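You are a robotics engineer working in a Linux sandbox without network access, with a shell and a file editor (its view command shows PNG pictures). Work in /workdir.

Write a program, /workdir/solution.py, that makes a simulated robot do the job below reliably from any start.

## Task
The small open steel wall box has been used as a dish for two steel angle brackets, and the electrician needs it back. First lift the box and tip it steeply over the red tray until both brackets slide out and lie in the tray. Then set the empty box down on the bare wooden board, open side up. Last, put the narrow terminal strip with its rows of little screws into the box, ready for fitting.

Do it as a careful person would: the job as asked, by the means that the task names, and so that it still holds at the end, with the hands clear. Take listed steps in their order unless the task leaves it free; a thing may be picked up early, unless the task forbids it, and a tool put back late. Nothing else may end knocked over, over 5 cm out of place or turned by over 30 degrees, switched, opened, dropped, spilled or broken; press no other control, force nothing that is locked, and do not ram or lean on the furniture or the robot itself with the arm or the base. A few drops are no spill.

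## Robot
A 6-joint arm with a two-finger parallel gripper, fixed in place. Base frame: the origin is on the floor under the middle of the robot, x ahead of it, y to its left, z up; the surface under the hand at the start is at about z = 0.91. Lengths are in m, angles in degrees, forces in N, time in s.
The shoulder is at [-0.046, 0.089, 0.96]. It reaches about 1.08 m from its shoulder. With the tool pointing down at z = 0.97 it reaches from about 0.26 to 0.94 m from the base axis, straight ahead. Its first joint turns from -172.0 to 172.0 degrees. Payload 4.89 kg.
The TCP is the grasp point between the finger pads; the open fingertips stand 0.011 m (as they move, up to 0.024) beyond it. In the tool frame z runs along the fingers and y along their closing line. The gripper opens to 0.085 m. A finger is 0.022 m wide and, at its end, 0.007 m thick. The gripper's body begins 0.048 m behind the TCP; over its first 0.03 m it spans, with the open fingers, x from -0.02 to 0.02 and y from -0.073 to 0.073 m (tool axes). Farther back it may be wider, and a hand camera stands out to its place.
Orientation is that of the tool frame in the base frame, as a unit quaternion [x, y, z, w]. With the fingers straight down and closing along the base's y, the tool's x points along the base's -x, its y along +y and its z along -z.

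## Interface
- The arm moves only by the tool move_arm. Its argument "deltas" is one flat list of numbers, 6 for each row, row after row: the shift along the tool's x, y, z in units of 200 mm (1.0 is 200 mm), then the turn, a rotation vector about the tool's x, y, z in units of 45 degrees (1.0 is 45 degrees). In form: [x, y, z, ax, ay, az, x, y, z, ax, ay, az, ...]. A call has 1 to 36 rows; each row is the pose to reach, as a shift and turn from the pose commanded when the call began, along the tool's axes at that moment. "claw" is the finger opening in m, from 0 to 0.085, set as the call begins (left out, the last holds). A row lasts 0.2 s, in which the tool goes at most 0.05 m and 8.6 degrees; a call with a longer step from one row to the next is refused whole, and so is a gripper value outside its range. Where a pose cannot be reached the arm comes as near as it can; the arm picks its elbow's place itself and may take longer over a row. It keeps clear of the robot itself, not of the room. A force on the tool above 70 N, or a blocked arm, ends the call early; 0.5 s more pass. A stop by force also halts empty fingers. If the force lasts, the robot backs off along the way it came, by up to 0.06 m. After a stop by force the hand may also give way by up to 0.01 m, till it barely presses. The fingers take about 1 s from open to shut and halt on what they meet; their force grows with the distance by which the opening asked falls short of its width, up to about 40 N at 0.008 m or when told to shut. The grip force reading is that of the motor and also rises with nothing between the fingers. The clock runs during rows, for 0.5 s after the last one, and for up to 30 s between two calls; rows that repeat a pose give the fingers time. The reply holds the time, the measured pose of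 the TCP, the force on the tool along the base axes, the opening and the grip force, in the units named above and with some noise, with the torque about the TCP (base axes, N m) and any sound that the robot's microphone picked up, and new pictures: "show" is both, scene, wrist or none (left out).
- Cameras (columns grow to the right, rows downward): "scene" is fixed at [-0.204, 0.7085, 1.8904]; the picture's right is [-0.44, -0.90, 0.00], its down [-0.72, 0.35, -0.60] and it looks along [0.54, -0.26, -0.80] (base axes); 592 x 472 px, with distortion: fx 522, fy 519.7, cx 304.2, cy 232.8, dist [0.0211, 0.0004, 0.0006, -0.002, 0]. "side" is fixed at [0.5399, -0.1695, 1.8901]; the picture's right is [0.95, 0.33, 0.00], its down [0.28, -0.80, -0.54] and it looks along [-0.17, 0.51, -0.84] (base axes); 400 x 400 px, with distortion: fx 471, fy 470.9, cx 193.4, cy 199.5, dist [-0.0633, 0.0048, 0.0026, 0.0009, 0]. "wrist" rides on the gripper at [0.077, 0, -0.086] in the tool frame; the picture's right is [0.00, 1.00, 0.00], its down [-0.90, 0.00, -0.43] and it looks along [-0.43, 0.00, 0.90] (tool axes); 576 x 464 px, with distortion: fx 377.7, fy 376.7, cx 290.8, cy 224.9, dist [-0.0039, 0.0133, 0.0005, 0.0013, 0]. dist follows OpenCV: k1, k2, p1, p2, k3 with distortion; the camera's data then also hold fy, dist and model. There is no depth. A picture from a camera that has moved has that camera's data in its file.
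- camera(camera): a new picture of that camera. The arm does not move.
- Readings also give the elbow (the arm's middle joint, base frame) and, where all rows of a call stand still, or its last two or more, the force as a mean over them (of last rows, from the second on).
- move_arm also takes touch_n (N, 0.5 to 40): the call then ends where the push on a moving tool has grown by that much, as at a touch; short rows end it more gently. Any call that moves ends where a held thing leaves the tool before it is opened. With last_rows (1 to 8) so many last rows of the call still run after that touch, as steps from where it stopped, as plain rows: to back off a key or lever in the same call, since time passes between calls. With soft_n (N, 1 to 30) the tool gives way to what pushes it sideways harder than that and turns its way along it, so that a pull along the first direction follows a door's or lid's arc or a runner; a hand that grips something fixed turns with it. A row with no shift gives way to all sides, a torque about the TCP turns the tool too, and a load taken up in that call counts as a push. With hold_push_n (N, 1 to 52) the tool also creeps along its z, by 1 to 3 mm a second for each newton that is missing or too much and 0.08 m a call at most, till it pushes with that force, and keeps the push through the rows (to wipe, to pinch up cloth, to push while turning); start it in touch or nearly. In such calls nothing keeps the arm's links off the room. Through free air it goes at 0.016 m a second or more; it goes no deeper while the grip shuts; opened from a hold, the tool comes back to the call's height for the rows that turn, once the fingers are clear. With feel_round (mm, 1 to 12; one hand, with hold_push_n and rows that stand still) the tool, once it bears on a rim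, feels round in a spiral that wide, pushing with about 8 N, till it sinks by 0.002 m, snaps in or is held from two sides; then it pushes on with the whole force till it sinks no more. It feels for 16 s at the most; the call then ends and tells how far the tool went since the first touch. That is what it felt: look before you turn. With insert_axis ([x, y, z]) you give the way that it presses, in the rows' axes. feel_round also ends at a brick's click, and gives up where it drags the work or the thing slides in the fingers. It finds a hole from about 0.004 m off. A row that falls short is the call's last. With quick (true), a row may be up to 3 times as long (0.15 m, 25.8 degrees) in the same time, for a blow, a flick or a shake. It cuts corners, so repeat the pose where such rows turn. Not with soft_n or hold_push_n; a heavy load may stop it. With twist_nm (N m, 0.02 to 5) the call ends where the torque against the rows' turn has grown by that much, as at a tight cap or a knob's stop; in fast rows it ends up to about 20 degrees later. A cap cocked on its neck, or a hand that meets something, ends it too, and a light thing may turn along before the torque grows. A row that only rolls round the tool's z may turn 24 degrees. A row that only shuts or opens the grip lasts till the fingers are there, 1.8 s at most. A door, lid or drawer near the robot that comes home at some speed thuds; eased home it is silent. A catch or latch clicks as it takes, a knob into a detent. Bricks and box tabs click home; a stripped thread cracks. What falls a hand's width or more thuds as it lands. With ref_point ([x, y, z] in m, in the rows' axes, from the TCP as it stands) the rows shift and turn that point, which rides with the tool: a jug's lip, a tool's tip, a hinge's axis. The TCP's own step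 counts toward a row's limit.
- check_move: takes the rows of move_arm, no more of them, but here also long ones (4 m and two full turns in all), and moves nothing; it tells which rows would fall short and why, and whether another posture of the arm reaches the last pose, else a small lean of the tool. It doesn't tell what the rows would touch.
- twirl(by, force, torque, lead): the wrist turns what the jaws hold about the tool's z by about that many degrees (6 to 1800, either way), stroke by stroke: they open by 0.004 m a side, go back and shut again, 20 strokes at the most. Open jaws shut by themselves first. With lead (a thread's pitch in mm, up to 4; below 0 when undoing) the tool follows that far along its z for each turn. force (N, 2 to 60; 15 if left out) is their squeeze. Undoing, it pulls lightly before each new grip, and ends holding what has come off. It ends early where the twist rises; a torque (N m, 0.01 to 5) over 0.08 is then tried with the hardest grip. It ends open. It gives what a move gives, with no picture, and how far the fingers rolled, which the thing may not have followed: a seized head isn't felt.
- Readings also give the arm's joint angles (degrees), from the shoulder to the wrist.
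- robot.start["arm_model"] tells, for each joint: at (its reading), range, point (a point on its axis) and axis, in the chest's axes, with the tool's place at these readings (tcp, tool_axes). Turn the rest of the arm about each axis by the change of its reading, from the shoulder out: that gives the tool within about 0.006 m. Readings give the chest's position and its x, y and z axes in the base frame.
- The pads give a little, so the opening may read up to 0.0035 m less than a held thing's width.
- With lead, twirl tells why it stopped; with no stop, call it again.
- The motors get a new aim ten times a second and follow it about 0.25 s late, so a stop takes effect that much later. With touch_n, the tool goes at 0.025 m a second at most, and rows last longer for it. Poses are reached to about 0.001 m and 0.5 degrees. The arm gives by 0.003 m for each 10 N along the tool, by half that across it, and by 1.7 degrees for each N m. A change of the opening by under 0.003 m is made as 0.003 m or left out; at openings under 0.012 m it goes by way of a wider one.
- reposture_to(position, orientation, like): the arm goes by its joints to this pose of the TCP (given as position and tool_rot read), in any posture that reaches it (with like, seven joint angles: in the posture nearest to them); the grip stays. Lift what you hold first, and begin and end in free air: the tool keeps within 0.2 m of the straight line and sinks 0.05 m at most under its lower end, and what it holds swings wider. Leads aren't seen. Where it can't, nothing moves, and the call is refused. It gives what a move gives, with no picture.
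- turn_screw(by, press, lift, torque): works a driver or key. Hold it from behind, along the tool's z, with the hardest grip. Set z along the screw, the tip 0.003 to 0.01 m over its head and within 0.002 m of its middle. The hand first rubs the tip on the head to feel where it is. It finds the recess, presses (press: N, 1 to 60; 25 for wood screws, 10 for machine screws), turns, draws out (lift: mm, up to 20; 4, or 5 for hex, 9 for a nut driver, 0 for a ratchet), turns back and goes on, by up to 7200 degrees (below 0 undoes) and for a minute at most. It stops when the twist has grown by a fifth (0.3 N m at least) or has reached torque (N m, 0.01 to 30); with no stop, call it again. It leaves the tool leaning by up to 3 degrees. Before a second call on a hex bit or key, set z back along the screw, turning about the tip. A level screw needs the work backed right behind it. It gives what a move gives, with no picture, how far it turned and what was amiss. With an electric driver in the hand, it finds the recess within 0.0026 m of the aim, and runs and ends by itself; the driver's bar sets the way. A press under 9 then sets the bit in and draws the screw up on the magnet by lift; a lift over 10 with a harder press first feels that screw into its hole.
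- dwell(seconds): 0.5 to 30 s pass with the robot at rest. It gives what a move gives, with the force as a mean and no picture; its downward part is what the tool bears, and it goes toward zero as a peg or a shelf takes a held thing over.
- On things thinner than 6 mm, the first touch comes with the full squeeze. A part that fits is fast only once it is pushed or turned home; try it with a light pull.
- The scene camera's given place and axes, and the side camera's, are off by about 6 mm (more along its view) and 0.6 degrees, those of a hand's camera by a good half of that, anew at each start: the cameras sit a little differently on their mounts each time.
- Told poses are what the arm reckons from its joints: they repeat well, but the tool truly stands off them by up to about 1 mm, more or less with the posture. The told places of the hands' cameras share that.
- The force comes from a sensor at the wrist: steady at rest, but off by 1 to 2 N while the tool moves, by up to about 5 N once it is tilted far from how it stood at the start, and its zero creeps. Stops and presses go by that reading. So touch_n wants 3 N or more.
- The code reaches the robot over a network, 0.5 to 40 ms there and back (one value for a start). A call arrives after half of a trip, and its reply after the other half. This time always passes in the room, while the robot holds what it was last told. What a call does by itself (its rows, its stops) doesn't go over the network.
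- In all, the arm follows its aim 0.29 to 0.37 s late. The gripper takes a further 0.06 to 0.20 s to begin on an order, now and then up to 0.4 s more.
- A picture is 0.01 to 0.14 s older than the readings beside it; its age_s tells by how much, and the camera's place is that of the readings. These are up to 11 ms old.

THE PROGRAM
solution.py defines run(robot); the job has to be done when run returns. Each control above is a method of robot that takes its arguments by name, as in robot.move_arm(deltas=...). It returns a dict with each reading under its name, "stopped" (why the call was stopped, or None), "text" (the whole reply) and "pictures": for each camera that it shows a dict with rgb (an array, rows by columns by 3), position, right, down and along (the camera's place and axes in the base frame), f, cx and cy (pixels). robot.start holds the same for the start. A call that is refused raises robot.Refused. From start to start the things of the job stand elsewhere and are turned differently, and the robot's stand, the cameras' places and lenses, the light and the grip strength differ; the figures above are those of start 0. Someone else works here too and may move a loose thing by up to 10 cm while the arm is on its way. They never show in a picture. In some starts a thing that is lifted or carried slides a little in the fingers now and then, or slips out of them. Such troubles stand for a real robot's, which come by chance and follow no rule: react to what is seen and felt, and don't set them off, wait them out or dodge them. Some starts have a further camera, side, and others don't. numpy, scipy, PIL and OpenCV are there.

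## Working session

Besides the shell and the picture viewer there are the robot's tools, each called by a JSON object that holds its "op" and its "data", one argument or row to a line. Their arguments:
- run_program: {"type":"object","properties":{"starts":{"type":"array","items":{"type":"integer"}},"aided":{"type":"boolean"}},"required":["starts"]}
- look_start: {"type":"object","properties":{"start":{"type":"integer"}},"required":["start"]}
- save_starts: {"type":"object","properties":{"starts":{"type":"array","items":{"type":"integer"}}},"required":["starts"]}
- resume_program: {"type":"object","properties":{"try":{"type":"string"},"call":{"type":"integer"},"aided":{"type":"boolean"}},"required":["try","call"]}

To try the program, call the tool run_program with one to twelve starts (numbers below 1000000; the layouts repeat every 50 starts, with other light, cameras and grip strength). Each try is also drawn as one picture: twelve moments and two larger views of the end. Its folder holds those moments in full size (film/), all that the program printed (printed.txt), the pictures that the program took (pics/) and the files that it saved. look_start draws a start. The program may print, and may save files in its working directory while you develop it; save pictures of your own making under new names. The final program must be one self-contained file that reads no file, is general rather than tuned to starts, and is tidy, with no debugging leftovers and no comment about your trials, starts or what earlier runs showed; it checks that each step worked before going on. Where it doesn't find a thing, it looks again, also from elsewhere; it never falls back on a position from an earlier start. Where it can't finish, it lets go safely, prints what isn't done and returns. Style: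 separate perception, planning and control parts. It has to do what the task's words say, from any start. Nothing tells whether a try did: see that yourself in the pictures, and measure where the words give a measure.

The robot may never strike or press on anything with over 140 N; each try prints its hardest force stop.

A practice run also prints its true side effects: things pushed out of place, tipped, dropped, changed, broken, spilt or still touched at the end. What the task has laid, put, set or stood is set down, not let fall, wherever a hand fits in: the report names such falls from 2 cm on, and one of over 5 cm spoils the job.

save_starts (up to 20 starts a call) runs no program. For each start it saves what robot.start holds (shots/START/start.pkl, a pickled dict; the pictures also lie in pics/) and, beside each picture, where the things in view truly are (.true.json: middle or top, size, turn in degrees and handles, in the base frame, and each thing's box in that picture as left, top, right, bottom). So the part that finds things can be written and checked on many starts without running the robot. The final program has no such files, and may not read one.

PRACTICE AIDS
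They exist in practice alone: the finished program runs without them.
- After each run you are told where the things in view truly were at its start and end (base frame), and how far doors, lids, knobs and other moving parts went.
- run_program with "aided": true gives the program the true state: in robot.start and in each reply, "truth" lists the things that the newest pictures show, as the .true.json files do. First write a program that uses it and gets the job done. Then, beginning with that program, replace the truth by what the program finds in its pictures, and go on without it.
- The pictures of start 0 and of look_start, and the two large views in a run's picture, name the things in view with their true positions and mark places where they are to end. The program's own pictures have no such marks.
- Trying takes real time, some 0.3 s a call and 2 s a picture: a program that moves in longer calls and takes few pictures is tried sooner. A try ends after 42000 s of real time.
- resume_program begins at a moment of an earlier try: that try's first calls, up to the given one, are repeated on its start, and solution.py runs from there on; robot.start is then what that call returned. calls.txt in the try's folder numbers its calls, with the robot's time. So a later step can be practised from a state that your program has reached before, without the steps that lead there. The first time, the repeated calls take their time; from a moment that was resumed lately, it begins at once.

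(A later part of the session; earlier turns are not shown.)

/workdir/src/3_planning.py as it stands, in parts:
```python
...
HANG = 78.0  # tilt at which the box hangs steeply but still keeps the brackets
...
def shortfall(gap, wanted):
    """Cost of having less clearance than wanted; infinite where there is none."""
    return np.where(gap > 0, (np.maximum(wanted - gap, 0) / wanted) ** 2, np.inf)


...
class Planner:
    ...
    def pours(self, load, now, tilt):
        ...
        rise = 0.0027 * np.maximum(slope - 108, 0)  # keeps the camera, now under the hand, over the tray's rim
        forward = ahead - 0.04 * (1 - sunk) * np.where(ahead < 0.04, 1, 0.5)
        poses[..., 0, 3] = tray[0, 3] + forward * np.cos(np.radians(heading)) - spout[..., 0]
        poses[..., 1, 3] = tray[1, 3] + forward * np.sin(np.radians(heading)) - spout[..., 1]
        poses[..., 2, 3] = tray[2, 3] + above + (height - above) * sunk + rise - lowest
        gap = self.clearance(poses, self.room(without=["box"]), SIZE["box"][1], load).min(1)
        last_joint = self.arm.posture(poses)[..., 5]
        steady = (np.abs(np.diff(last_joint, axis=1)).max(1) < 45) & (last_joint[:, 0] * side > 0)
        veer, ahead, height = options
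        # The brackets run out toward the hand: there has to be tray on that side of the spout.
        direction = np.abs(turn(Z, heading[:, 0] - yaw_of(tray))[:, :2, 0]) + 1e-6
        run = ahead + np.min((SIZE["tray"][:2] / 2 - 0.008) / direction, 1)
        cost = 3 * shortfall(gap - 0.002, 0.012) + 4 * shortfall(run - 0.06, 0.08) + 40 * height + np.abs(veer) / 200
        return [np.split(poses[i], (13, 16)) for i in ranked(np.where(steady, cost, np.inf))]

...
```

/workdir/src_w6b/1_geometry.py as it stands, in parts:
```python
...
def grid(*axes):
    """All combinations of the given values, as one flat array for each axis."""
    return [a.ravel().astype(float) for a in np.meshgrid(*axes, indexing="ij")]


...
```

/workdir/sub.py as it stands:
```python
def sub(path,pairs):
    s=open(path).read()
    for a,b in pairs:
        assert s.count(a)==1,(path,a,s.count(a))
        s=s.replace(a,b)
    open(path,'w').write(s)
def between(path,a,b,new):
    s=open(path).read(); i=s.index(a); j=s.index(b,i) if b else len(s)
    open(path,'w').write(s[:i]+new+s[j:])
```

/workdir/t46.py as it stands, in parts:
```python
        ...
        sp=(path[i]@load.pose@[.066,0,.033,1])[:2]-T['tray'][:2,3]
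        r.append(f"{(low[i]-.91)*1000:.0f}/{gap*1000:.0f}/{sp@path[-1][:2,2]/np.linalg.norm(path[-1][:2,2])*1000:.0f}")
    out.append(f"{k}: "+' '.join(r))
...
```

```bash
cd /workdir && cat src/2_perception.py
```

```text
# ======================================================================================================================
# Perception
# ======================================================================================================================

FALLEN_LOOKS = {"box": (), "strip": ("strip's left", "strip's right", "strip's back")}
LEAST_MATCH = {"tray": 0.55, "board": 0.6, "tin": 0.62, "box": 0.7, "held box": 0.45, "strip": 0.7, "held strip": 0.7}
LEAST_MATCH |= {look: 0.88 for look in FALLEN_LOOKS["strip"]} | {"held " + look: 0.83 for look in FALLEN_LOOKS["strip"]}
SURE_MATCH = 0.93  # beyond which no other way for a fallen thing to lie is tried
KNOWN_MATCH = 0.6  # enough for a fallen thing at the place where it has just been found
LEAST_SHARE = {"tray": 0.65, "board": 0.65, "tin": 0.75, "box": 0.65, "strip": 0.95}  # in sight, to fix a pose
ROUGH_SHARE = {"tray": 0.4, "board": 0.5, "tin": 0.75, "box": 0.5, "strip": 0.55}  # in sight, to know where to look
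BEARERS = (("box", FLOOR), ("board", SIZE["board"][2]), ("tray", FLOOR))  # and how high over their feet they bear
PLAN_GRAIN = 0.0015
TURRETS = (np.arange(10) - 4.5) * 0.00952  # the places of the strip's screws along it

Sighting = collections.namedtuple("Sighting", "look pose match share")  # share: how much of it is in sight


class View:
    """A picture with its camera. Reads brightness and colour at points in space; what is hidden reads as NaN."""

    def __init__(self, picture, mount_error=0.0):
        self.picture = picture
        self.axes = np.array([picture["right"], picture["down"], picture["along"]])
        self.position = np.array(picture["position"]) + mount_error
        self.focal = np.array([picture["f"], picture.get("fy", picture["f"])])
        self.centre = np.array([picture["cx"], picture["cy"]])
        self.hidden = np.zeros(picture["rgb"].shape[:2], np.uint8)
        self._layers = {}

    def project(self, points):
        local = (points - self.position) @ self.axes.T
        x, y = np.clip(np.moveaxis(local[..., :2] / np.maximum(local[..., 2:], 1e-3), -1, 0), -1.5, 1.5)
        k1, k2, p1, p2, k3 = self.picture.get("dist", np.zeros(5))
        r2 = x * x + y * y
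        radial = 1 + r2 * (k1 + r2 * (k2 + r2 * k3))
        bent = x * radial + 2 * p1 * x * y + p2 * (r2 + 2 * x * x), y * radial + p1 * (r2 + 2 * y * y) + 2 * p2 * x * y
        return (np.stack(bent, -1) * self.focal + self.centre).astype(np.float32)

    def pixels_per_metre(self, point):
        return self.focal[0] / max((point - self.position) @ self.axes[2], 0.02)

    def gaze(self, height):
        """Where the optical axis meets the level plane at that height."""
        return self.position + self.axes[2] * (height - self.position[2]) / min(self.axes[2, 2], -0.2)

    def hide(self, points):
        """Marks the outline of these points as hidden."""
        cv2.fillConvexPoly(self.hidden, cv2.convexHull(self.project(points).round().astype(np.int32)), 1)
        self._layers.clear()

    def unmasked(self):
        return View(self.picture, self.position - self.picture["position"])

    def _layer(self, channel, blur):
        blur = round(max(blur, 0.5) * 2) / 2
        if (channel, blur) not in self._layers:
            rgb = cv2.GaussianBlur(self.picture["rgb"].astype(np.float32), (0, 0), blur) + 6
            red, green, blue = cv2.split(rgb)
            ratio = {"light": red + green + blue, "red": red / green, "yellow": green / blue}[channel]
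            self._layers[channel, blur] = np.where(self.hidden, np.float32("nan"), np.log(ratio))
        return self._layers[channel, blur]

    def read(self, channel, points, blur):
        """The channel's logarithm at points (m, n, 3), blurred by about so many metres."""
        layer = self._layer(channel, blur * min(self.pixels_per_metre(points.mean((0, 1))), 4000))
        return cv2.remap(layer, self.project(points), None, cv2.INTER_LINEAR, borderValue=float("nan"))


class Pattern:
    """What a thing looks like: pairs of nearby points in its frame, the first higher in a channel than the second.

    The pairs come in groups, such as the sides of an outline. In the groups given as edges either point may be the
    higher. grain is the size of the smallest detail.
    """

    UNSEEN = 0.5  # what a hidden pair counts, between a match (1) and a blank (0)

    def __init__(self, groups, channel, contrast, grain, edges=()):
        self.high, self.low = (np.vstack([group[i] for group in (*groups, *edges)]) for i in (0, 1))
        self.group = np.concatenate([np.full(len(group[0]), i) for i, group in enumerate((*groups, *edges))])
        self.unsigned = self.group >= len(groups)
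        self.channel, self.contrast, self.grain = channel, contrast, grain

    def _differences(self, view, poses, blur):
        values = view.read(self.channel, apply(poses, np.vstack([self.high, self.low])), blur * self.grain)
        differences = np.subtract(*np.split(values, 2, -1)) / self.contrast
        return np.where(self.unsigned, np.abs(differences), differences)

    def match(self, view, pose):
        """How well the pairs in sight match, giving the worst group half the weight, and the share in sight."""
        match = np.tanh(self._differences(view, pose[None], 0.25)[0])
        seen = np.isfinite(match)
        groups = [match[seen & (self.group == i)] for i in range(self.group.max() + 1)]
        means = [values.mean() for values in groups if len(values) >= 3]
        return ((match[seen].mean() + min(means)) / 2 if means else 0.0), seen.mean()

    def scores(self, view, poses, blur):
        differences = self._differences(view, poses, blur)
        return np.nan_to_num(np.tanh(differences) + 0.05 * np.clip(differences, -8, 8), nan=self.UNSEEN).mean(-1)

    def fit(self, view, pose_of, steps, counts):
        """The best matching parameters of pose_of: a grid of so many steps each way, then a cloud of tries that shrinks."""
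        tries = np.column_stack(grid(*[np.arange(-count, count + 1) for count in counts])) * steps
        best = tries[np.argmax(self.scores(view, pose_of(*tries.T), 0.5))]
        random, spread = np.random.default_rng(0), np.diag(np.square(steps))
        for i in range(5 * len(steps) - 5):
            offsets = random.multivariate_normal(0 * best, spread, 50 * len(steps))
            scores = self.scores(view, pose_of(*(best + offsets).T), 0.5 if i < 3 else 0.25)
            good = offsets[np.argsort(-scores)[:len(offsets) // 8]]
            best, spread = best + good.mean(0), 0.3 * spread + 0.7 * good.T @ good / len(good)
        return best

    def guesses(self, view, plane, extent, count):
        """Likely poses on the plane z = 0 of a frame, from a plan view of the square round its origin."""
        axis = np.arange(-extent, extent, self.grain)
        x, y = np.meshgrid(axis, axis)
        points = apply(plane, np.dstack([x, y, np.full_like(x, self.high[:, 2].max())]))
        plan = view.read(self.channel, points, 0.3 * self.grain)
        seen = np.isfinite(plan).astype(np.float32)
        plan = np.nan_to_num(plan)
        surround = cv2.GaussianBlur(plan, (0, 0), 1.5) / (cv2.GaussianBlur(seen, (0, 0), 1.5) + 1e-6)
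        relief = np.tanh(4 * (plan - surround) / self.contrast) * seen
        votes = np.array([cv2.filter2D(relief, -1, stencil, borderType=cv2.BORDER_CONSTANT) for stencil in self._stencils])
        best = votes.max(0)
        rows, columns = np.nonzero(best == cv2.dilate(best, np.ones((7, 7))))
        peaks = sorted(zip(rows, columns), key=lambda at: -best[at])[:count]
        return [plane @ standing(x[at], y[at], 0.0, 180 * np.argmax(votes[:, at[0], at[1]]) / len(votes)) for at in peaks]

    def _stencils(self):
        """The pattern as it shows in a plan view, at even steps through half a turn."""
        half = int(np.linalg.norm(self.low[:, :2], axis=1).max() / self.grain) + 4
        stencils = np.zeros((int(1.4 * half), 2 * half + 1, 2 * half + 1), np.float32)
        for stencil, yaw in zip(stencils, np.linspace(0, 180, len(stencils), endpoint=False)):
            for points, sign in ((self.high, 1), (self.low, -1)):
                column, row = (apply(turn(Z, yaw), points)[:, :2] / self.grain + half).round().astype(int).T
                np.add.at(stencil, (row, column), sign)
        return stencils


class EitherPattern(Pattern):
    """A pattern with a second pair for each of its pairs; the one that matches better counts."""

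    def __init__(self, groups, seconds, *settings):
        super().__init__(groups, *settings)
        self.seconds = Pattern(seconds, *settings)

    def _differences(self, view, poses, blur):
        return np.maximum(super()._differences(view, poses, blur), self.seconds._differences(view, poses, blur))


def outline(size, high, low, corner, eye=None, taper=0.0):
    """Pairs across the four top edges of a block, at these distances outside them; the ends of the edges are left out.

    With the camera's place eye, a side that faces it is taken at its foot, which gives the block's silhouette.
    taper is how far the foot stands in from the top.
    """
    groups = []
    for axis, side in itertools.product((0, 1), (-1, 1)):
        faces = eye is not None and side * eye[axis] > size[axis] / 2 + taper * (eye[2] / size[2] - 1)
        half = np.array(size[:2]) / 2 - faces * taper
        points = np.zeros((14 if axis else 10, 3))
        points[:, 1 - axis] = np.linspace(-1, 1, len(points)) * (half[1 - axis] - corner)
        points[:, axis] = side * half[axis]
        points[:, 2] = 0 if faces else size[2]
        groups.append([points + side * offset * np.eye(3)[axis] for offset in (high, low)])
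    return groups


def tray_sides(eye):
    """Pairs round the tray, except at the foot of a long side's middle, where its white label is."""
    sides = outline(SIZE["tray"], -0.001, 0.007, 0.025, eye, 0.006)
    red = [(high[:, 2] > 0) | (np.abs(high[:, 0]) > 0.06) for high, _ in sides]
    return [(high[keep], low[keep]) for (high, low), keep in zip(sides, red)]


def screw_rows(depth):
    """Pairs from the bright turrets of the strip's 2 x 10 screws to their dark middles, so far down.

    They are grouped along its length, and those that point along it form a group too, which plain lines do not match.
    """
    groups = []
    for angles, parts in (((45, 135, 225, 315), 5), ((0, 180), 1)):
        x, y, angle = grid(TURRETS, (-0.005, 0.005), np.radians(angles))
        middles = np.column_stack([x, y, np.full_like(x, SIZE["strip"][2])])
        turrets = middles + 0.00256 * np.column_stack([np.cos(angle), np.sin(angle), 0 * angle])
        groups += zip(np.split(turrets, parts), np.split(middles - (0, 0, depth), parts))
    return groups


def comb(side, roll):
    """Pairs for the strip rolled onto one side or the other: from its turrets and its bar to the gaps between them."""
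    length, width, height = SIZE["strip"]
    lying = turn(Z, 90.0 * (1 - side)) @ shift(z=0.0105) @ turn(X, roll) @ shift(z=-height / 2)
    x, way = grid(TURRETS, (-0.5, 0.5))
    turrets = np.column_stack(np.broadcast_arrays(x, 0.0075, 0.0125))
    gaps = turrets + np.outer(way, (TURRETS[1] - TURRETS[0], 0, 0))
    groups = list(zip(np.split(turrets, 4), np.split(gaps, 4)))
    groups.append(between_points(gaps[1], gaps[-2], 9, (0, 0.0025, -0.008), (0, 0, -0.002)))
    end = between_points((length / 2, width / 2, 0.002), (length / 2, width / 2, 0.006), 4, (-0.002, 0, 0), (0.002, 0, 0))
    groups.append(merged(end, mirrored(end, X)))
    return [[apply(lying, points) for points in group] for group in groups]


def between_points(a, b, count, high, low):
    """Pairs along the line from a to b, shifted by the vectors high and low."""
    points = np.linspace(a, b, count)
    return points + high, points + low


def mirrored(group, axis):
    return [points * (1 - 2 * np.eye(3)[axis]) for points in group]


def merged(*groups):
    return [np.vstack(points) for points in zip(*groups)]


def box_marks(out=-0.0035):
    """Pairs for the box: from its bright rim to points so far outside it, and round the bright lug at each end."""
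    length, width, height = SIZE["box"]
    end, side, lug = length / 2, width / 2, height - 0.002
    along = between_points((0.004 - end, side, height), (end - 0.004, side, height), 20, (0, -0.0007, 0), (0, out, 0))
    half = merged(
        between_points((end, 0.009, height), (end, side - 0.005, height), 6, (-0.0007, 0, 0), (out, 0, 0)),
        between_points((end - 0.007, 0.006, lug), (end - 0.004, 0.006, lug), 2, (0, -0.002, 0), (0, 0.002, 0)),
        between_points((end - 0.009, 0.001, lug), (end - 0.009, 0.004, lug), 2, (0.002, 0, 0), (-0.002, 0, 0)),
    )
    across = merged(half, mirrored(half, Y))
    return [along, mirrored(along, Y), across, mirrored(across, X)]


def finger_edges():
    """Pairs in the tool frame from the background to the dark pads of the wide open fingers."""
    pad, tip, inward = WIDE_OPEN / 2, fingertip(WIDE_OPEN), np.array([0, -0.0008, 0])
    edges = [
        between_points((-0.011, pad, tip - 0.005), (-0.011, pad, tip - 0.03), 10, inward, -inward),
        between_points((-0.006, pad, tip), (0.006, pad, tip), 8, inward, -inward),
        between_points((0.011, pad, tip - 0.0033), (0.011, pad + 0.005, tip - 0.0033), 5, (0, 0, 0.001), (0, 0, -0.001)),
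    ]
    return [merged(*edges), mirrored(merged(*edges), Y)]


def finger_blocks(opening):
    """Corner points, in the tool frame, of convex blocks that cover what the hand's camera sees of the gripper."""
    pad, tip = opening / 2, fingertip(opening)
    finger = np.column_stack(grid((-0.012, 0.012), (pad - 0.001, pad + 0.011), (tip, tip - 0.04)))
    finger = np.vstack([finger, (0.008, pad + 0.017, tip - 0.008), (0.012, pad + 0.017, tip - 0.04)])
    knuckle = np.column_stack(grid((-0.018, 0.014), (pad - 0.001, 0.085), (tip - 0.036, -0.06)))
    return [block * (1, side, 1) for block in (finger, knuckle) for side in (-1, 1)]


def mount_error(picture, tool):
    """How far the hand's camera sits from its told place, in the tool frame, and how well the fingers matched."""
    pattern, view = Pattern(finger_edges(), "light", 0.3, 0.001), View(picture)

    def pose_of(x, y, z):
        return tool @ shift(-x, -y, -z)

    error = pattern.fit(view, pose_of, np.full(3, 0.0012), (9, 9, 9))
    return error, pattern.match(view, pose_of(*error))[0]


def pattern_of(look, eye=None):
    """The pattern for one look of a thing. eye is the camera's place in the thing's frame, if known."""
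    if look == "tray":
        return Pattern(tray_sides(eye), "red", 0.4, 0.005)
    if look == "board":
        return Pattern(outline(SIZE["board"], -0.004, 0.002, 0.01, eye), "yellow", 0.1, 0.003)
    if look == "tin":  # the yellow label on its lid
        return Pattern(outline((0.042, 0.019, SIZE["tin"][2]), -0.0015, 0.002, 0.003), "yellow", 0.15, 0.002)
    if look == "box":  # its walls are dark inside unless the light falls on them
        return EitherPattern(box_marks(), box_marks(0.0018), "light", 0.15, 0.002)
    if look == "held box":  # its near end is seen edge-on and is left out
        return Pattern(box_marks()[:3], "light", 0.15, 0.001, outline(SIZE["box"], -0.0003, 0.0003, 0.006)[1:])
    if look == "strip":
        return Pattern(screw_rows(0.0005), "light", 0.15, 0.0012)
    if look == "held strip":  # near enough to see down into the turrets
        return Pattern(screw_rows(0.003), "light", 0.25, 0.0012)
    if look == "strip's back":
        return Pattern(outline(SIZE["strip"], -0.0025, 0.0012, 0.003, eye), "light", 0.12, 0.0012)
    if look == "held strip's back":  # the hand's shadow leaves it lighter or darker than what is behind it
        return Pattern([], "light", 0.12, 0.001, outline(SIZE["strip"], -0.0012, 0.0008, 0.003))
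    side = 1 if look.endswith("strip's left") else -1
    if look.startswith("held"):
        return Pattern([], "light", 0.15, 0.0012, comb(side, 90.0))
    return Pattern(comb(side, 105.0), "light", 0.15, 0.0012)


def refine(view, look, guess):
    """The sighting of a standing thing that fits best near the guess."""
    pattern = pattern_of(look, (inverse(guess) @ [*view.position, 1])[:3])
    step = 0.8 * pattern.grain
    steps = np.array([step, step, np.degrees(step / np.abs(pattern.high[:, 0]).max())])

    def pose_of(x, y, yaw):
        return guess @ standing(x, y, 0.0, yaw)

    pose = pose_of(*pattern.fit(view, pose_of, steps, (max(0.012 // step, 3), 3, 3)))
    return Sighting(look, pose, *pattern.match(view, pose))


def refine_propped_strip(view, look, guess):
    """The best sighting of the strip with one end on the level of the guess and the other propped up on something."""
    pattern = pattern_of(look)
    sight = view.position - guess[:3, 3]
    across = sight - (sight @ guess[:3, 0]) * guess[:3, 0]

    def pose_of(x, y, yaw, swing):  # swinging toward the camera changes only its length in the picture
        level = guess @ standing(x, y, 0.0, yaw)
        axis = level[..., :3, 0] + np.multiply.outer(np.tan(np.radians(swing)), across / np.linalg.norm(across))
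        slope = np.arcsin(axis[..., 2] / np.linalg.norm(axis, axis=-1))
        middle = level[..., :3, 3] + np.multiply.outer(np.abs(np.sin(slope)) * SIZE["strip"][0] / 2, sight / sight[2])
        return standing(*middle.T, bearing(axis)) @ turn(Y, -np.degrees(slope))

    pose = pose_of(*pattern.fit(view, pose_of, np.array([0.0015, 0.002, 1.5, 4.0]), (13, 3, 2, 10)))
    match, share = pattern.match(view, pose)
    return Sighting(look, pose, match - 0.02, share)  # a level strip that fits as well is likelier


def refine_propped_box(view, guess):
    """The best sighting near the guess of the box at a slant, with its lowest corner on the counter."""
    pattern, rim = pattern_of("box"), shift(z=SIZE["box"][2])
    sight = (guess @ rim)[:3, 3] - view.position

    def pose_of(x, y, roll, pitch, yaw):
        pose = guess @ rim @ standing(x, y, 0.0, yaw) @ turn(Y, pitch) @ turn(X, roll) @ inverse(rim)
        lowest = apply(pose, corners("box"))[..., 2].min(-1)
        return shift(*np.multiply.outer(sight / sight[2], COUNTER - lowest)) @ pose

    pose = pose_of(*pattern.fit(view, pose_of, np.array([0.002, 0.0012, 3.5, 3.0, 1.5]), (2, 1, 3, 3, 1)))
    match, share = pattern.match(view, pose)
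    return Sighting("box", pose, match - 0.02, share)  # a level box that fits as well is likelier


def propped_box_guesses(view, centre):
    """The likeliest poses of the box at a slant near centre, from plan views of planes that slope every way."""
    pattern, guesses = pattern_of("box"), []
    for slope, ways, feet in ((13, 6, (-0.08, -0.02)), (27, 10, (-0.09, -0.05, -0.01)), (41, 14, (-0.08, -0.05, -0.02))):
        for way, foot in itertools.product(np.linspace(0, 360, ways, endpoint=False), feet):
            plane = standing(*centre[:2], COUNTER, way) @ shift(foot) @ turn(Y, -slope) @ shift(0.05)
            guesses += pattern.guesses(view, plane, 0.14, 2)
    return sorted(guesses, key=lambda guess: -pattern.scores(view, guess[None], 0.5)[0])[:10]


def search(view, look, level, centre, extent):
    """The best sighting of a thing standing on the level plane, within the square round centre."""
    found = [refine(view, look, guess) for guess in pattern_of(look).guesses(view, shift(*centre[:2], level), extent, 6)]
    return max(found, key=lambda sighting: sighting.match * min(sighting.share + 0.3, 1))


def best_of(sightings, share):
    """The best sighting among those that match well enough with this share in sight, or None."""
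    good = [sighting for sighting in sightings if sighting.match >= LEAST_MATCH[sighting.look] and sighting.share >= share]
    return max(good, key=lambda sighting: sighting.match, default=None)


def is_still_there(view, name, pose):
    """Whether the part of a thing that is in sight agrees with its pose."""
    pattern = pattern_of(name, (inverse(pose) @ [*view.position, 1])[:3])
    match, share = max(pattern.match(view, near) for near in pose @ shift(*grid(*[np.linspace(-0.002, 0.002, 5)] * 2)))
    return match >= LEAST_MATCH[name] and share >= 0.15


def forward(held):
    """A thing's pose in the tool frame, turned end for end if need be so that its x points forward."""
    return held if held[0, 0] + held[2, 0] >= 0 else held @ turn(Z, 180.0)


def squared(held):
    """A thing's pose in the tool frame as parallel pads make it: centred and square to them."""
    return shift(held[0, 3], 0.0, held[2, 3]) @ turn(Y, np.degrees(np.arctan2(-held[2, 0], held[0, 0]))) @ turn(X, 180.0)


def between_fingers(view, look, tool, held):
    """Sightings of a thing in the hand: near its pose held in the tool frame, and after it has slid and pivoted."""
    pattern = pattern_of(look)

    def pose_of(x, y, z, roll, pitch, yaw):
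        return tool @ shift(x, y, z) @ turn(X, roll) @ turn(Y, pitch) @ turn(Z, yaw) @ held

    for counts in ((2, 1, 2, 0, 2, 1), (9, 0, 9, 0, 12, 0)):
        pose = pose_of(*pattern.fit(view, pose_of, np.array([0.0016, 0.0008, 0.0016, 1, 1.5, 1]), counts))
        yield Sighting(look, pose, *pattern.match(view, pose))


def floor_edges(view, pose, length, width, steepness):
    """Plan view of a container's floor, in cells of PLAN_GRAIN, that is true where the shading changes sharply."""
    x, y = np.meshgrid(np.arange(-length / 2, length / 2, PLAN_GRAIN), np.arange(-width / 2, width / 2, PLAN_GRAIN))
    plan = view.read("light", apply(pose, np.dstack([x, y, np.full_like(x, FLOOR)])), 0.8 * PLAN_GRAIN)
    return np.nan_to_num(np.hypot(*np.gradient(plan))) > steepness


def looks_empty(view, box):
    return floor_edges(view, box, 0.1, 0.04, 0.055).mean() < 0.025


def count_brackets(view, tray):
    """How many brackets can be told apart in the tray; an outline too long for one is two."""
    edges = floor_edges(view, tray, *(SIZE["tray"][:2] - 0.024), 0.075).astype(np.uint8)
    count = 0
    for contour in cv2.findContours(edges, cv2.RETR_EXTERNAL, cv2.CHAIN_APPROX_SIMPLE)[0]:
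        if cv2.contourArea(cv2.convexHull(contour)) * PLAN_GRAIN ** 2 > 0.02 ** 2:
            count += 1 + (2 * cv2.minEnclosingCircle(contour)[1] * PLAN_GRAIN > 0.08)
    return count


class Eyes:
    """Keeps the poses of the things, in a dict, up to date from pictures of the hand's camera."""

    def __init__(self, things):
        self.things = things
        self.fallen = set()  # names of the things that may lie at a slant or another way up
        self.mount_errors = []

    def view(self, picture, tool, opening):
        """The picture with its camera's true place, measured on the wide open fingers, and with the fingers hidden."""
        if opening > WIDE_OPEN - 0.001 and len(self.mount_errors) < 7:
            error, match = mount_error(picture, tool)
            if match > 0.8:
                self.mount_errors.append(error)
        view = View(picture, tool[:3, :3] @ np.median(self.mount_errors or [np.zeros(3)], 0))
        for block in finger_blocks(opening):
            view.hide(apply(tool, block))
        return view

    def _looks(self, name):
        return (name, *FALLEN_LOOKS[name]) if name in self.fallen else (name,)

    def in_hand(self, view, name, tool, held):
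        """The pose in the tool frame of the named thing, expected at about held, or None."""
        view = view.unmasked()
        best = best_of([s for look in self._looks(name) for s in between_fingers(view, "held " + look, tool, held)], 0.6)
        return inverse(tool) @ best.pose if best else None

    def bearer(self, name, pose):
        """What a thing at this place stands on, and at which height."""
        for below, rise in {"box": BEARERS[1:], "strip": BEARERS}.get(name, ()):
            if below in self.things and lies_within(pose, self.things[below], below):
                return below, self.things[below][2, 3] + rise
        return "counter", COUNTER

    def _on_bearer(self, view, name, look, pose):
        """The sighting of a thing standing on what bears it, near the line of sight through this pose."""
        level, sight = self.bearer(name, pose)[1], pose[:3, 3] - view.position
        sighting = refine(view, look, standing(*pose[:3, 3] + sight * (level - pose[2, 3]) / sight[2], yaw_of(pose)))
        return sighting if self.bearer(name, sighting.pose)[1] == level else sighting._replace(match=0.0)

    def _sightings(self, view, name, look):
        """Sightings where the thing was, then on the counter and the board; of a fallen thing also at a slant."""
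        if name in self.things:
            yield self._on_bearer(view, name, look, self.things[name])
        areas = [(COUNTER, view.gaze(COUNTER), 0.33)]
        if name in ("box", "strip") and "board" in self.things:
            areas.append((COUNTER + SIZE["board"][2], self.things["board"][:3, 3], 0.16))
        seeds = []
        for area in areas:
            seeds.append(search(view, look, *area).pose)
            yield self._on_bearer(view, name, look, seeds[-1])
        if name == "strip" and name in self.fallen:
            box = self.things["box"][:3, 3]
            seeds.append(search(view, look, box[2] + SIZE["box"][2], box, 0.16).pose)
            yield from (refine_propped_strip(view, look, seed) for seed in seeds)
        if name == "box" and name in self.fallen:
            box = self.things[name]
            yield search(view, look, COUNTER + SIZE["tray"][2], box[:3, 3], 0.16)  # perched on the tray's rim
            yield from (refine_propped_box(view, seed) for seed in [box, *propped_box_guesses(view, box[:3, 3])])

    def find(self, view, name, roughly=False):
        """Looks for a thing where it was, then all over the picture; roughly, a part of it in sight will do."""
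        best = None
        for sightings in zip(*[self._sightings(view, name, look) for look in self._looks(name)]):
            best = best_of([best, *sightings] if best else sightings, (ROUGH_SHARE if roughly else LEAST_SHARE)[name])
            if best and (name not in self.fallen or best.match > SURE_MATCH):
                break
        if best:
            turned_round = best.pose[:3, 0] @ self.things.get(name, best.pose)[:3, 0] < 0
            self.things[name] = best.pose @ turn(Z, 180.0 * turned_round)
        return best is not None

    def confirm(self, view, name):
        return is_still_there(view, name, self.things[name])

    def recheck(self, view, name):
        """Whether a picture from close over a thing that has just been located shows it; refines its pose."""
        if name not in self.fallen or name == "box":
            return self.find(view, name) or self.confirm(view, name)
        looks = [near + look for look in self._looks(name) for near in ("", "held ")]
        best = max((refine(view, look, self.things[name]) for look in looks), key=lambda sighting: sighting.match)
        if best.match >= KNOWN_MATCH:
            self.things[name] = best.pose
        return best.match >= KNOWN_MATCH

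    def note_set_down(self, name):
        """A box that has been set down stands level again; a strip that once fell may still lie on any side."""
        if name == "box":
            self.fallen.discard(name)
```

```bash
cd /workdir && cat src/1_geometry.py src/4_control.py; diff src/3_planning.py src_w6b/3_planning.py; diff src/5_job.py src_w6b/5_job.py
```

```text
"""Tip the brackets out of the wall box into the tray, stand the box on the board and lay the strip in it.

Poses are 4 x 4 matrices in the base frame, lengths are in m and angles in degrees. A thing's frame lies in the
middle of its underside, with x along its length. The parts are geometry, perception, planning, control and the job.
"""
import collections
import contextlib
import functools
import itertools

import cv2
import numpy as np
from scipy.optimize import least_squares
from scipy.spatial.transform import Rotation

# ======================================================================================================================
# Geometry
# ======================================================================================================================

COUNTER = 0.91
SIZE = {
    "box": np.array([0.132, 0.072, 0.033]),
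    "tray": np.array([0.260, 0.180, 0.060]),
    "board": np.array([0.160, 0.100, 0.018]),
    "strip": np.array([0.096, 0.020, 0.016]),
    "tin": np.array([0.064, 0.064, 0.045]),
}
FLOOR = 0.003  # thickness of the box's and the tray's bottom
WIDE_OPEN = 0.085
X, Y, Z = 0, 1, 2


def turn(axis, angle):
    """Turn about a coordinate axis; angle may be an array."""
    angle = np.radians(angle)
    pose = np.tile(np.eye(4), np.shape(angle) + (1, 1))
    i, j = (axis + 1) % 3, (axis + 2) % 3
    pose[..., i, i] = pose[..., j, j] = np.cos(angle)
    pose[..., j, i] = np.sin(angle)
    pose[..., i, j] = -np.sin(angle)
    return pose


def shift(x=0.0, y=0.0, z=0.0):
    """Translation; the arguments may be arrays."""
    offset = np.stack(np.broadcast_arrays(x, y, z), -1)
    pose = np.tile(np.eye(4), offset.shape[:-1] + (1, 1))
    pose[..., :3, 3] = offset
    return pose


def standing(x, y, z, yaw):
    return shift(x, y, z) @ turn(Z, yaw)


def leaning(lean):
    """Hand that points down and leans toward x, with its camera in front."""
    return turn(Y, -lean) @ turn(X, 180.0)


def inverse(pose):
    return np.linalg.inv(pose)


def apply(pose, points):
    """Points (n, 3) carried by one pose or many: (..., n, 3)."""
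    return points @ np.swapaxes(pose[..., :3, :3], -1, -2) + pose[..., None, :3, 3]


def yaw_of(pose):
    return np.degrees(np.arctan2(pose[..., 1, 0], pose[..., 0, 0]))


def tilt_of(pose):
    return np.degrees(np.arccos(np.clip(pose[..., 2, 2], -1, 1)))


def bearing(point):
    return np.degrees(np.arctan2(point[..., 1], point[..., 0]))


def wrap(angle, period=360.0):
    return (angle + period / 2) % period - period / 2


def outward(pose, origin):
    """The pose of a symmetric thing, turned end for end if need be so that its x points away from origin."""
    return pose if pose[:2, 0] @ (pose[:2, 3] - origin[:2]) >= 0 else pose @ turn(Z, 180.0)


def apart(a, b):
    """Distance and angle between poses."""
    trace = np.sum(a[..., :3, :3] * b[..., :3, :3], (-1, -2))
    return np.linalg.norm(a[..., :3, 3] - b[..., :3, 3], axis=-1), np.degrees(np.arccos(np.clip((trace - 1) / 2, -1, 1)))


def grid(*axes):
    """All combinations of the given values, as one flat array for each axis."""
    return [a.ravel().astype(float) for a in np.meshgrid(*axes, indexing="ij")]


def rectangle(length, width, height=0.0):
    """Corners of a centred rectangle, anticlockwise."""
    return np.array([(i * length / 2, j * width / 2, height) for i, j in ((1, -1), (1, 1), (-1, 1), (-1, -1))])


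def corners(name):
    length, width, height = SIZE[name]
    return np.vstack([rectangle(length, width), rectangle(length, width, height)])


def along_ring(ring, step):
    """Evenly spaced points round a closed polygon."""
    sides = zip(ring, np.roll(ring, -1, 0))
    return np.vstack([np.linspace(a, b, int(np.linalg.norm(b - a) / step) + 1, endpoint=False) for a, b in sides])


def lies_within(inner, outer, name, margin=0.0):
    """Whether the origin of pose inner is over the footprint of the named thing at pose outer."""
    offset = (inverse(outer) @ inner)[..., :2, 3]
    return np.all(np.abs(offset) <= SIZE[name][:2] / 2 - margin, -1)


def fingertip(opening):
    """How far the fingertips stand beyond the TCP."""
    return 0.024 - 0.013 * (opening / WIDE_OPEN) ** 2


def hand_balls(opening):
    """The gripper and its camera as rows of (x, y, z, radius) in the tool frame."""
    pad, tip = opening / 2, fingertip(opening)
    finger = [(x, pad + 0.0035, tip - z, 0.0037) for x in (-0.0078, 0, 0.0078) for z in np.arange(0.003, 0.036, 0.006)]
    finger += [(0, pad + 0.006, tip - z, 0.0065) for z in np.arange(0.014, 0.044, 0.007)]
    finger += [(x, pad + y, tip - 0.048, 0.0075) for x in (-0.006, 0.006) for y in (0.004, 0.015, 0.026)]
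    finger += [(0, pad / 2 + 0.038, -0.058, 0.015), (0, 0.05, -0.08, 0.016), (0, 0.022, -0.072, 0.023)]
    body = [(0, 0, -0.072, 0.023), (0.082, 0, -0.097, 0.024), (0.05, 0, -0.11, 0.012)]
    body += [(0, 0, -z, 0.042) for z in (0.105, 0.135, 0.165, 0.195)]
    return np.vstack([finger, np.array(finger) * (1, -1, 1, 1), body])


class Arm:
    """Kinematics of the arm, elbow up.

    A posture is (swivel, reach, rise, pitch, swing, roll): the first joint, the first wrist joint's place in the
    arm's plane, the pitch of the link behind it and the last two joints. Straight lines between postures stay in reach.
    """

    FLANGE = np.array([[-1.0, 0, 0, 0], [0, 0, 1, 0], [0, 1, 0, 0], [0, 0, 0, 1]])

    def __init__(self, start):
        model = start["arm_model"]
        used = [i for i, (low, high) in enumerate(model["range"]) if high > low]
        point, axis = np.array(model["point"])[used], np.array(model["axis"])[used]
        self.base = np.array(start["chest position"]) + point[0]
        self.upper = np.linalg.norm(np.cross(point[2] - point[1], axis[1]))
        self.fore = np.linalg.norm(np.cross(point[3] - point[2], axis[1]))
        self.side = (point[4] - point[0]) @ axis[1]
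        self.knee = abs((point[5] - point[4]) @ axis[4])
        self.hand = abs((model["tcp"] - point[4]) @ axis[5])
        self.limits = np.array(model["range"])[used] + np.outer([3, 3, 3, 3, 3, 1], [1, -1])
        self.limits[0] = -112, 85  # keeps the arm in front of its own stand
        self.limits[2] = 9, 154  # neither stretched nor folded against the stand
        self.limits[4] = 20, 160  # away from the stretched wrist

    def posture(self, pose):
        wrist = pose[..., :3, 3] - self.hand * pose[..., :3, 2] - self.base
        out = np.sqrt(np.maximum(np.sum(wrist[..., :2] ** 2, -1) - self.side ** 2, 1e-9))
        swivel = bearing(wrist) - np.degrees(np.arctan2(self.side, out))
        local = turn(Z, -swivel) @ pose
        swing = np.degrees(np.arccos(np.clip(local[..., 1, 2], -1, 1)))
        pitch = np.arctan2(-local[..., 0, 2], -local[..., 2, 2])
        rest = turn(X, swing) @ turn(Y, -np.degrees(pitch)) @ local @ self.FLANGE
        roll = np.degrees(np.arctan2(rest[..., 0, 2], rest[..., 0, 0]))
        reach, rise = out - self.knee * np.cos(pitch), wrist[..., 2] + self.knee * np.sin(pitch)
        return np.stack([swivel, reach, rise, np.degrees(pitch), swing, roll], -1)

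    def _frames(self, posture):
        swivel, reach, rise, pitch, swing, roll = np.moveaxis(posture, -1, 0)
        plane = standing(*self.base, swivel)
        wrist = plane @ shift(reach, self.side, rise) @ turn(Y, pitch)
        tool = wrist @ shift(self.knee) @ turn(X, -swing) @ turn(Y, roll) @ self.FLANGE @ shift(z=self.hand)
        return plane, wrist, tool

    def pose(self, posture):
        return self._frames(posture)[2]

    def joints(self, posture):
        swivel, reach, rise, pitch, swing, roll = np.moveaxis(posture, -1, 0)
        cosine = (reach ** 2 + rise ** 2 - self.upper ** 2 - self.fore ** 2) / (2 * self.upper * self.fore)
        elbow = np.arccos(np.clip(cosine, -1, 1))
        shoulder = np.arctan2(reach, rise) - np.arctan2(self.fore * np.sin(elbow), self.upper + self.fore * np.cos(elbow))
        shoulder, elbow = np.degrees(shoulder), np.degrees(elbow)
        return np.stack([swivel, shoulder, elbow, shoulder + elbow - pitch, swing, roll], -1)

    def reaches(self, pose):
        joints = self.joints(self.posture(pose))
        return np.all((joints >= self.limits[:, 0]) & (joints <= self.limits[:, 1]), -1)

    def eased(self, pose):
        """The pose, rolled by the few degrees that keep the last joint off its stop."""
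        posture = self.posture(pose)
        posture[..., 5] = np.clip(posture[..., 5], self.limits[5, 0] + 0.2, self.limits[5, 1] - 0.2)
        return self.pose(posture)

    def link_balls(self, pose):
        """Centres (..., n, 3) and radii of balls that cover the links between shoulder and gripper."""
        posture = self.posture(pose)
        plane, wrist, _ = self._frames(posture)
        joints = self.joints(posture)
        upper = plane @ turn(Y, joints[..., 1])
        fore = upper @ shift(z=self.upper) @ turn(Y, joints[..., 2])
        parts = [
            (upper, np.linspace((0, self.side, 0.6 * self.upper), (0, self.side, self.upper), 4), 0.055),
            (fore, np.linspace((0, 0.02, 0), (0, self.side + 0.015, 0), 4), 0.062),
            (fore, np.linspace((0, 0.007, 0.05), (0, 0.007, self.fore), 9), 0.046),
            (wrist, np.linspace((0, -self.side - 0.01, 0), (0, 0, 0), 5), 0.046),
            (wrist, np.linspace((-0.012, 0, 0), (self.knee + 0.012, 0, 0), 4), 0.046),
        ]
        centres = np.concatenate([apply(frame, points) for frame, points, _ in parts], -2)
        return centres, np.concatenate([np.full(len(points), radius) for _, points, radius in parts])


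class Failure(Exception):
    """A step that could not be done; weight tells how much of the robot's patience that uses up."""

    weight = 2


# ======================================================================================================================
# Control
# ======================================================================================================================


class Dropped(Failure):
    """The held thing has left the fingers, at about this pose."""

    weight = 1

    def __init__(self, name, pose):
        super().__init__(f"the {name} slipped out of the fingers")
        self.name, self.pose = name, pose


class Blocked(Failure):
    """A move did not get to its end."""


class Hand:
    """Moves the tool along paths of poses and works the gripper."""

    MAX_ROWS = 36

    def __init__(self, robot):
        self.robot = robot
        self.reply = robot.start
        self.aim = self.pose  # the commanded pose, from which a call's rows count
        self.load = None

    @property
    def pose(self):
        pose = shift(*self.reply["position"])
        pose[:3, :3] = Rotation.from_quat(self.reply["tool_rot"]).as_matrix()
        return pose

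    @property
    def opening(self):
        return self.reply["opening"]

    def holds(self, name):
        """Whether the shut fingers stand as far apart as the named thing is thick, whichever way up it lies."""
        return not self._has_lost(name) and self.opening < 1.1 * SIZE[name][1]

    def _has_lost(self, name):
        return self.opening < SIZE[name][1] - 0.0085

    def _deltas(self, poses):
        local = inverse(self.aim) @ poses
        turns = Rotation.from_matrix(local[:, :3, :3]).as_rotvec(degrees=True)
        for i in range(1, len(turns)):  # carries on past half a turn instead of jumping back
            if np.linalg.norm(turns[i] - turns[i - 1]) > 180:
                turns[i] *= 1 - 360 / np.linalg.norm(turns[i])
        return np.column_stack([local[:, :3, 3] / 0.2, turns / 45]).ravel().tolist()

    def _rows(self, path, step, angle):
        """The path from the commanded pose on, cut into even rows."""
        path = np.vstack([self.aim[None], path])
        length, turned = apart(path[:-1], path[1:])
        way = np.concatenate([[0], np.cumsum(np.maximum(length / step, turned / angle) + 1e-6)])
        at = np.interp(np.linspace(0, way[-1], int(np.ceil(way[-1])) + 1)[1:], way, np.arange(len(path)))
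        index = np.minimum(at.astype(int), len(path) - 2)
        share = (at - index)[:, None]
        a, b = path[index], path[index + 1]
        start = Rotation.from_matrix(a[:, :3, :3])
        swing = (start.inv() * Rotation.from_matrix(b[:, :3, :3])).as_rotvec()
        rows = shift(*(a[:, :3, 3] + share * (b - a)[:, :3, 3]).T)
        rows[:, :3, :3] = (start * Rotation.from_rotvec(share * swing)).as_matrix()
        return rows

    def can_follow(self, path):
        """Asks the robot whether it gets along the path without meeting its limits or itself."""
        rows = self._rows(path, 0.04, 12.0)
        rows = rows[np.unique(np.linspace(0, len(rows) - 1, self.MAX_ROWS).round().astype(int))]
        try:
            return "fall short" not in self.robot.check_move(deltas=self._deltas(rows))["text"]
        except self.robot.Refused:
            return True

    def _call(self, rows, **options):
        """One call of move_arm; tells whether it got to its last row."""
        try:
            self.reply = self.robot.move_arm(deltas=self._deltas(rows), **options)
        except self.robot.Refused as refusal:
            raise Blocked(f"a move was refused ({refusal})") from refusal
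        stop = self.reply["stopped"] or ""
        distance, angle = apart(self.pose, rows[-1])
        arrived = not stop and distance < 0.004 + 0.015 * apart(self.aim, rows[-1])[0] and angle < 2
        self.aim = self.pose
        if arrived:
            self.aim[:3, :3] = rows[-1, :3, :3]
        elif "lies on the row's line" in stop:
            self.aim[:3, :3] = rows[np.argmin(apart(rows, self.aim)[0]), :3, :3]
        if self.load and ("left the tool" in stop or self._has_lost(self.load.name)):
            load, self.load = self.load, None
            raise Dropped(load.name, self.pose @ load.pose)
        return arrived

    def follow(self, path, step=0.03, angle=6.0):
        """Goes along a path through free air."""
        rows = self._rows(np.reshape(path, (-1, 4, 4)), step, angle)
        for part in np.array_split(rows, -(-len(rows) // self.MAX_ROWS)):
            if not self._call(part):
                raise Blocked(f"the arm stopped short: {self.reply['stopped'] or 'out of reach'}")

    def feel(self, path, step=0.004, force=4.0):
        """Goes slowly along a short path; tells whether it ended at a touch."""
        rows = self._rows(np.reshape(path, (-1, 4, 4)), step, 2.0)
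        for part in np.array_split(rows, -(-len(rows) // self.MAX_ROWS)):
            if not self._call(part, touch_n=force):
                return True
        return False

    def grip(self, opening):
        """Sets the fingers and waits till they are there."""
        travel = abs(self.opening - opening)
        if travel > 0.002:
            self._call(np.array([self.aim] * (3 + int(travel / 0.017))), claw=float(opening))

    def wait(self, seconds):
        self._call(np.array([self.aim] * round(seconds / 0.2)))

    def picture(self):
        return self.robot.camera(camera="wrist")["pictures"]["wrist"]

11d10
< HANG = 78.0  # tilt at which the box hangs steeply but still keeps the brackets
243c242
<         """Paths that tip the level box out over the tray, best first. Each is three arrays of poses.
---
>         """Paths that roll the level box over the tray till its far end hangs down, then tip it on, best first.
245,246c244
<         The first rolls it, away from the last joint's nearer stop, till its far end hangs down. The second lowers that
<         end into the tray, so that the brackets have little way to fall. The third tips it on to the tilt.
---
>         Each is a pair of pose arrays: the roll and the tip. The roll leads away from the last joint's nearer stop.
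252,254c250,255
<         roll, sunk, tipped = (np.clip((np.arange(25) - first) / count, 0, 1) for first, count in ((0, 12), (12, 3), (15, 9)))
<         slope = HANG * roll + (tilt - HANG) * tipped
<         options = grid(np.arange(-45, 46, 7.5), (0.04, 0.025, 0.01, -0.01, -0.03), (0.018, 0.024, 0.034, 0.046, 0.06, 0.08))
---
>         rolled, tipped = np.linspace(0, 1, 13), np.linspace(0, 1, 9)
>         roll = np.concatenate([rolled, np.ones(9)])
>         sunk = np.concatenate([np.zeros(13), np.minimum(1, 3 * tipped)])
>         beyond = (tilt - 92) * np.maximum(0, 1.5 * tipped - 0.5)
>         leans = np.concatenate([lean + (92 - 2 * lean) * rolled, 92 - lean + beyond])
>         options = grid(np.arange(-45, 46, 7.5), (0.04, 0.025, 0.01, -0.01, -0.03), (0.046, 0.056, 0.068, 0.085))
257c258
<         poses = turn(Z, heading) @ leaning(slope + lean * (1 - 2 * roll)) @ turn(Z, -side * 180 * roll)
---
>         poses = turn(Z, heading) @ leaning(leans) @ turn(Z, -side * 180 * roll)
264d264
<         rise = 0.0027 * np.maximum(slope - 108, 0)  # keeps the camera, now under the hand, over the tray's rim
268c268
<         poses[..., 2, 3] = tray[2, 3] + above + (height - above) * sunk + rise - lowest
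---
>         poses[..., 2, 3] = tray[2, 3] + above + (height - above) * sunk - lowest
276,277c276,277
<         cost = 3 * shortfall(gap - 0.002, 0.012) + 4 * shortfall(run - 0.06, 0.08) + 40 * height + np.abs(veer) / 200
<         return [np.split(poses[i], (13, 16)) for i in ranked(np.where(steady, cost, np.inf))]
---
>         cost = 3 * shortfall(gap - 0.002, 0.012) + 4 * shortfall(run - 0.06, 0.08) + 25 * height + np.abs(veer) / 200
>         return [(poses[i, :13], poses[i, 12:]) for i in ranked(np.where(steady, cost, np.inf))]
232,233c232,233
<         for tilt in (120.0, 135.0, 150.0):
<             roll, sink, tip = self.carry(lambda load: self.planner.pours(load, self.hand.aim, tilt), np.vstack, "tray")
---
>         for tilt in (118.0, 135.0, 150.0):
>             roll, tip = self.carry(lambda load: self.planner.pours(load, self.hand.aim, tilt), np.vstack, "tray")
235,236d234
<             if self.hand.feel(sink, force=5.0):  # something is in the way, such as a bracket that is out already
<                 tip = shift(z=self.hand.pose[2, 3] - sink[-1, 2, 3] + 0.008) @ tip
239c237
<             self.hand.follow(roll[::-1], step=0.02)
---
>             self.hand.follow(np.vstack([tip[::-1], roll[::-1]]), step=0.02)
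```

```bash
cd /workdir && cat > /tmp/e1.py <<'EOF'
from sub import *
sub('src/3_planning.py',[
("HANG = 78.0  # tilt at which the box hangs steeply but still keeps the brackets\n",
 "HANGS = (78.0, 85.0, 92.0)  # tilts for lowering the box into the tray: the first keeps the brackets, the last reaches far\n"),
("""        slope = HANG * roll + (tilt - HANG) * tipped
        options = grid(np.arange(-45, 46, 7.5), (0.04, 0.025, 0.01, -0.01, -0.03), (0.018, 0.024, 0.034, 0.046, 0.06, 0.08))
        veer, ahead, height = (a[:, None] for a in options)
""","""        heights = (0.018, 0.024, 0.034, 0.046, 0.06, 0.08)
        options = grid(np.arange(-45, 46, 7.5), (0.04, 0.025, 0.01, -0.01, -0.03), heights, HANGS)
        veer, ahead, height, hang = (a[:, None] for a in options)
        slope = hang * roll + (tilt - hang) * tipped
"""),
("        veer, ahead, height = options\n","        veer, ahead, height, hang = options\n"),
("""        cost = 3 * shortfall(gap - 0.002, 0.012) + 4 * shortfall(run - 0.06, 0.08) + 40 * height + np.abs(veer) / 200
""","""        cost = 3 * shortfall(gap - 0.002, 0.012) + 4 * shortfall(run - 0.06, 0.08) + 40 * height
        cost += np.abs(veer) / 200 + hang / 25
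"""),
])
EOF
PYTHONPATH=. python /tmp/e1.py && sed -i 's/r.append(f"{(low\[i\]-.91)\*1000:.0f}\//r.append(f"h{tilt_of(W[0][1][0]@load.pose):.0f}:{(low[i]-.91)*1000:.0f}\//' t46.py && time python t46.py src; awk 'length>125' src/*.py
```

```text
0: h78:34/15/10 h78:34/15/10 h78:46/10/10 | 1: h78:18/12/-10 h78:34/15/40 h78:80/26/40 | 2: h78:18/14/10 h85:34/13/25 h85:80/19/29 | 3: h78:34/16/10 h78:34/15/10 h78:60/11/25 | 7: h78:24/14/10 h78:34/17/10 h78:46/9/25 | 8: h78:34/17/40 h78:34/16/40 h78:60/12/25 | 11: h78:18/11/25 h78:34/14/25 h78:60/10/25 | 12: h78:34/15/10 h78:34/17/10 h78:60/11/25 | 13: h78:18/11/-10 h78:34/15/40 h78:60/10/10 | 16: h78:18/10/25 h78:34/14/25 h78:60/13/25 | 18: h78:34/15/25 h78:34/15/25 h78:60/10/25 | 19: h85:18/12/25 h85:34/13/25 h92:60/11/25 | 20: h78:18/13/10 h78:34/16/10 h78:60/9/25 | 21: h85:18/14/25 h78:34/13/25 h78:60/10/25 | 22: h78:18/14/10 h78:34/14/25 h78:60/15/25 | 23: h78:24/12/-10 h78:34/16/40 h78:60/11/10 | 24: h78:18/11/25 h78:34/14/25 h85:80/19/40 | 25: h78:24/15/10 h78:34/17/10 h78:60/14/25 | 26: h78:34/15/10 h78:34/15/10 h78:60/13/25 | 27: h78:18/11/-10 h78:34/14/10 h78:60/9/-10 | 28: h78:46/13/40 h78:80/25/40 none | 29: h78:18/12/-10 h78:34/15/40 h78:60/15/-10 | 30: h78:18/12/-10 h78:34/15/40 h78:46/12/25 | 31: h78:18/11/25 h78:34/14/25 h85:60/11/25 | 32: h78:18/12/-10 h78:34/15/40 h78:60/13/25 | 33: h78:34/16/25 h78:34/15/25 h78:60/14/25 | 34: h78:34/16/40 h78:34/15/40 h78:60/14/25 | 35: h78:34/16/25 h78:34/15/25 h78:60/10/25 | 36: h78:34/15/10 h78:34/15/10 h78:60/10/-10 | 37: h85:18/14/25 h78:34/13/25 h78:60/10/25 | 38: h85:34/15/10 h85:34/16/10 h85:60/8/-10 | 39: h85:18/14/25 h78:34/13/25 h78:60/9/25 | 40: h85:18/13/-30 h92:34/16/-10 h92:60/7/-10 | 42: h78:24/15/25 h78:24/13/10 h78:60/13/10 | 43: h78:34/16/10 h78:34/16/10 h78:60/13/-10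 | 44: h85:34/16/-10 h85:34/17/-10 h92:80/19/36 | 47: h78:34/16/25 h78:34/15/25 h78:60/11/25 | 48: h78:18/12/10 h78:34/17/10 h78:60/17/10
real	5m50.476s
user	5m34.222s
sys	0m15.572s
```

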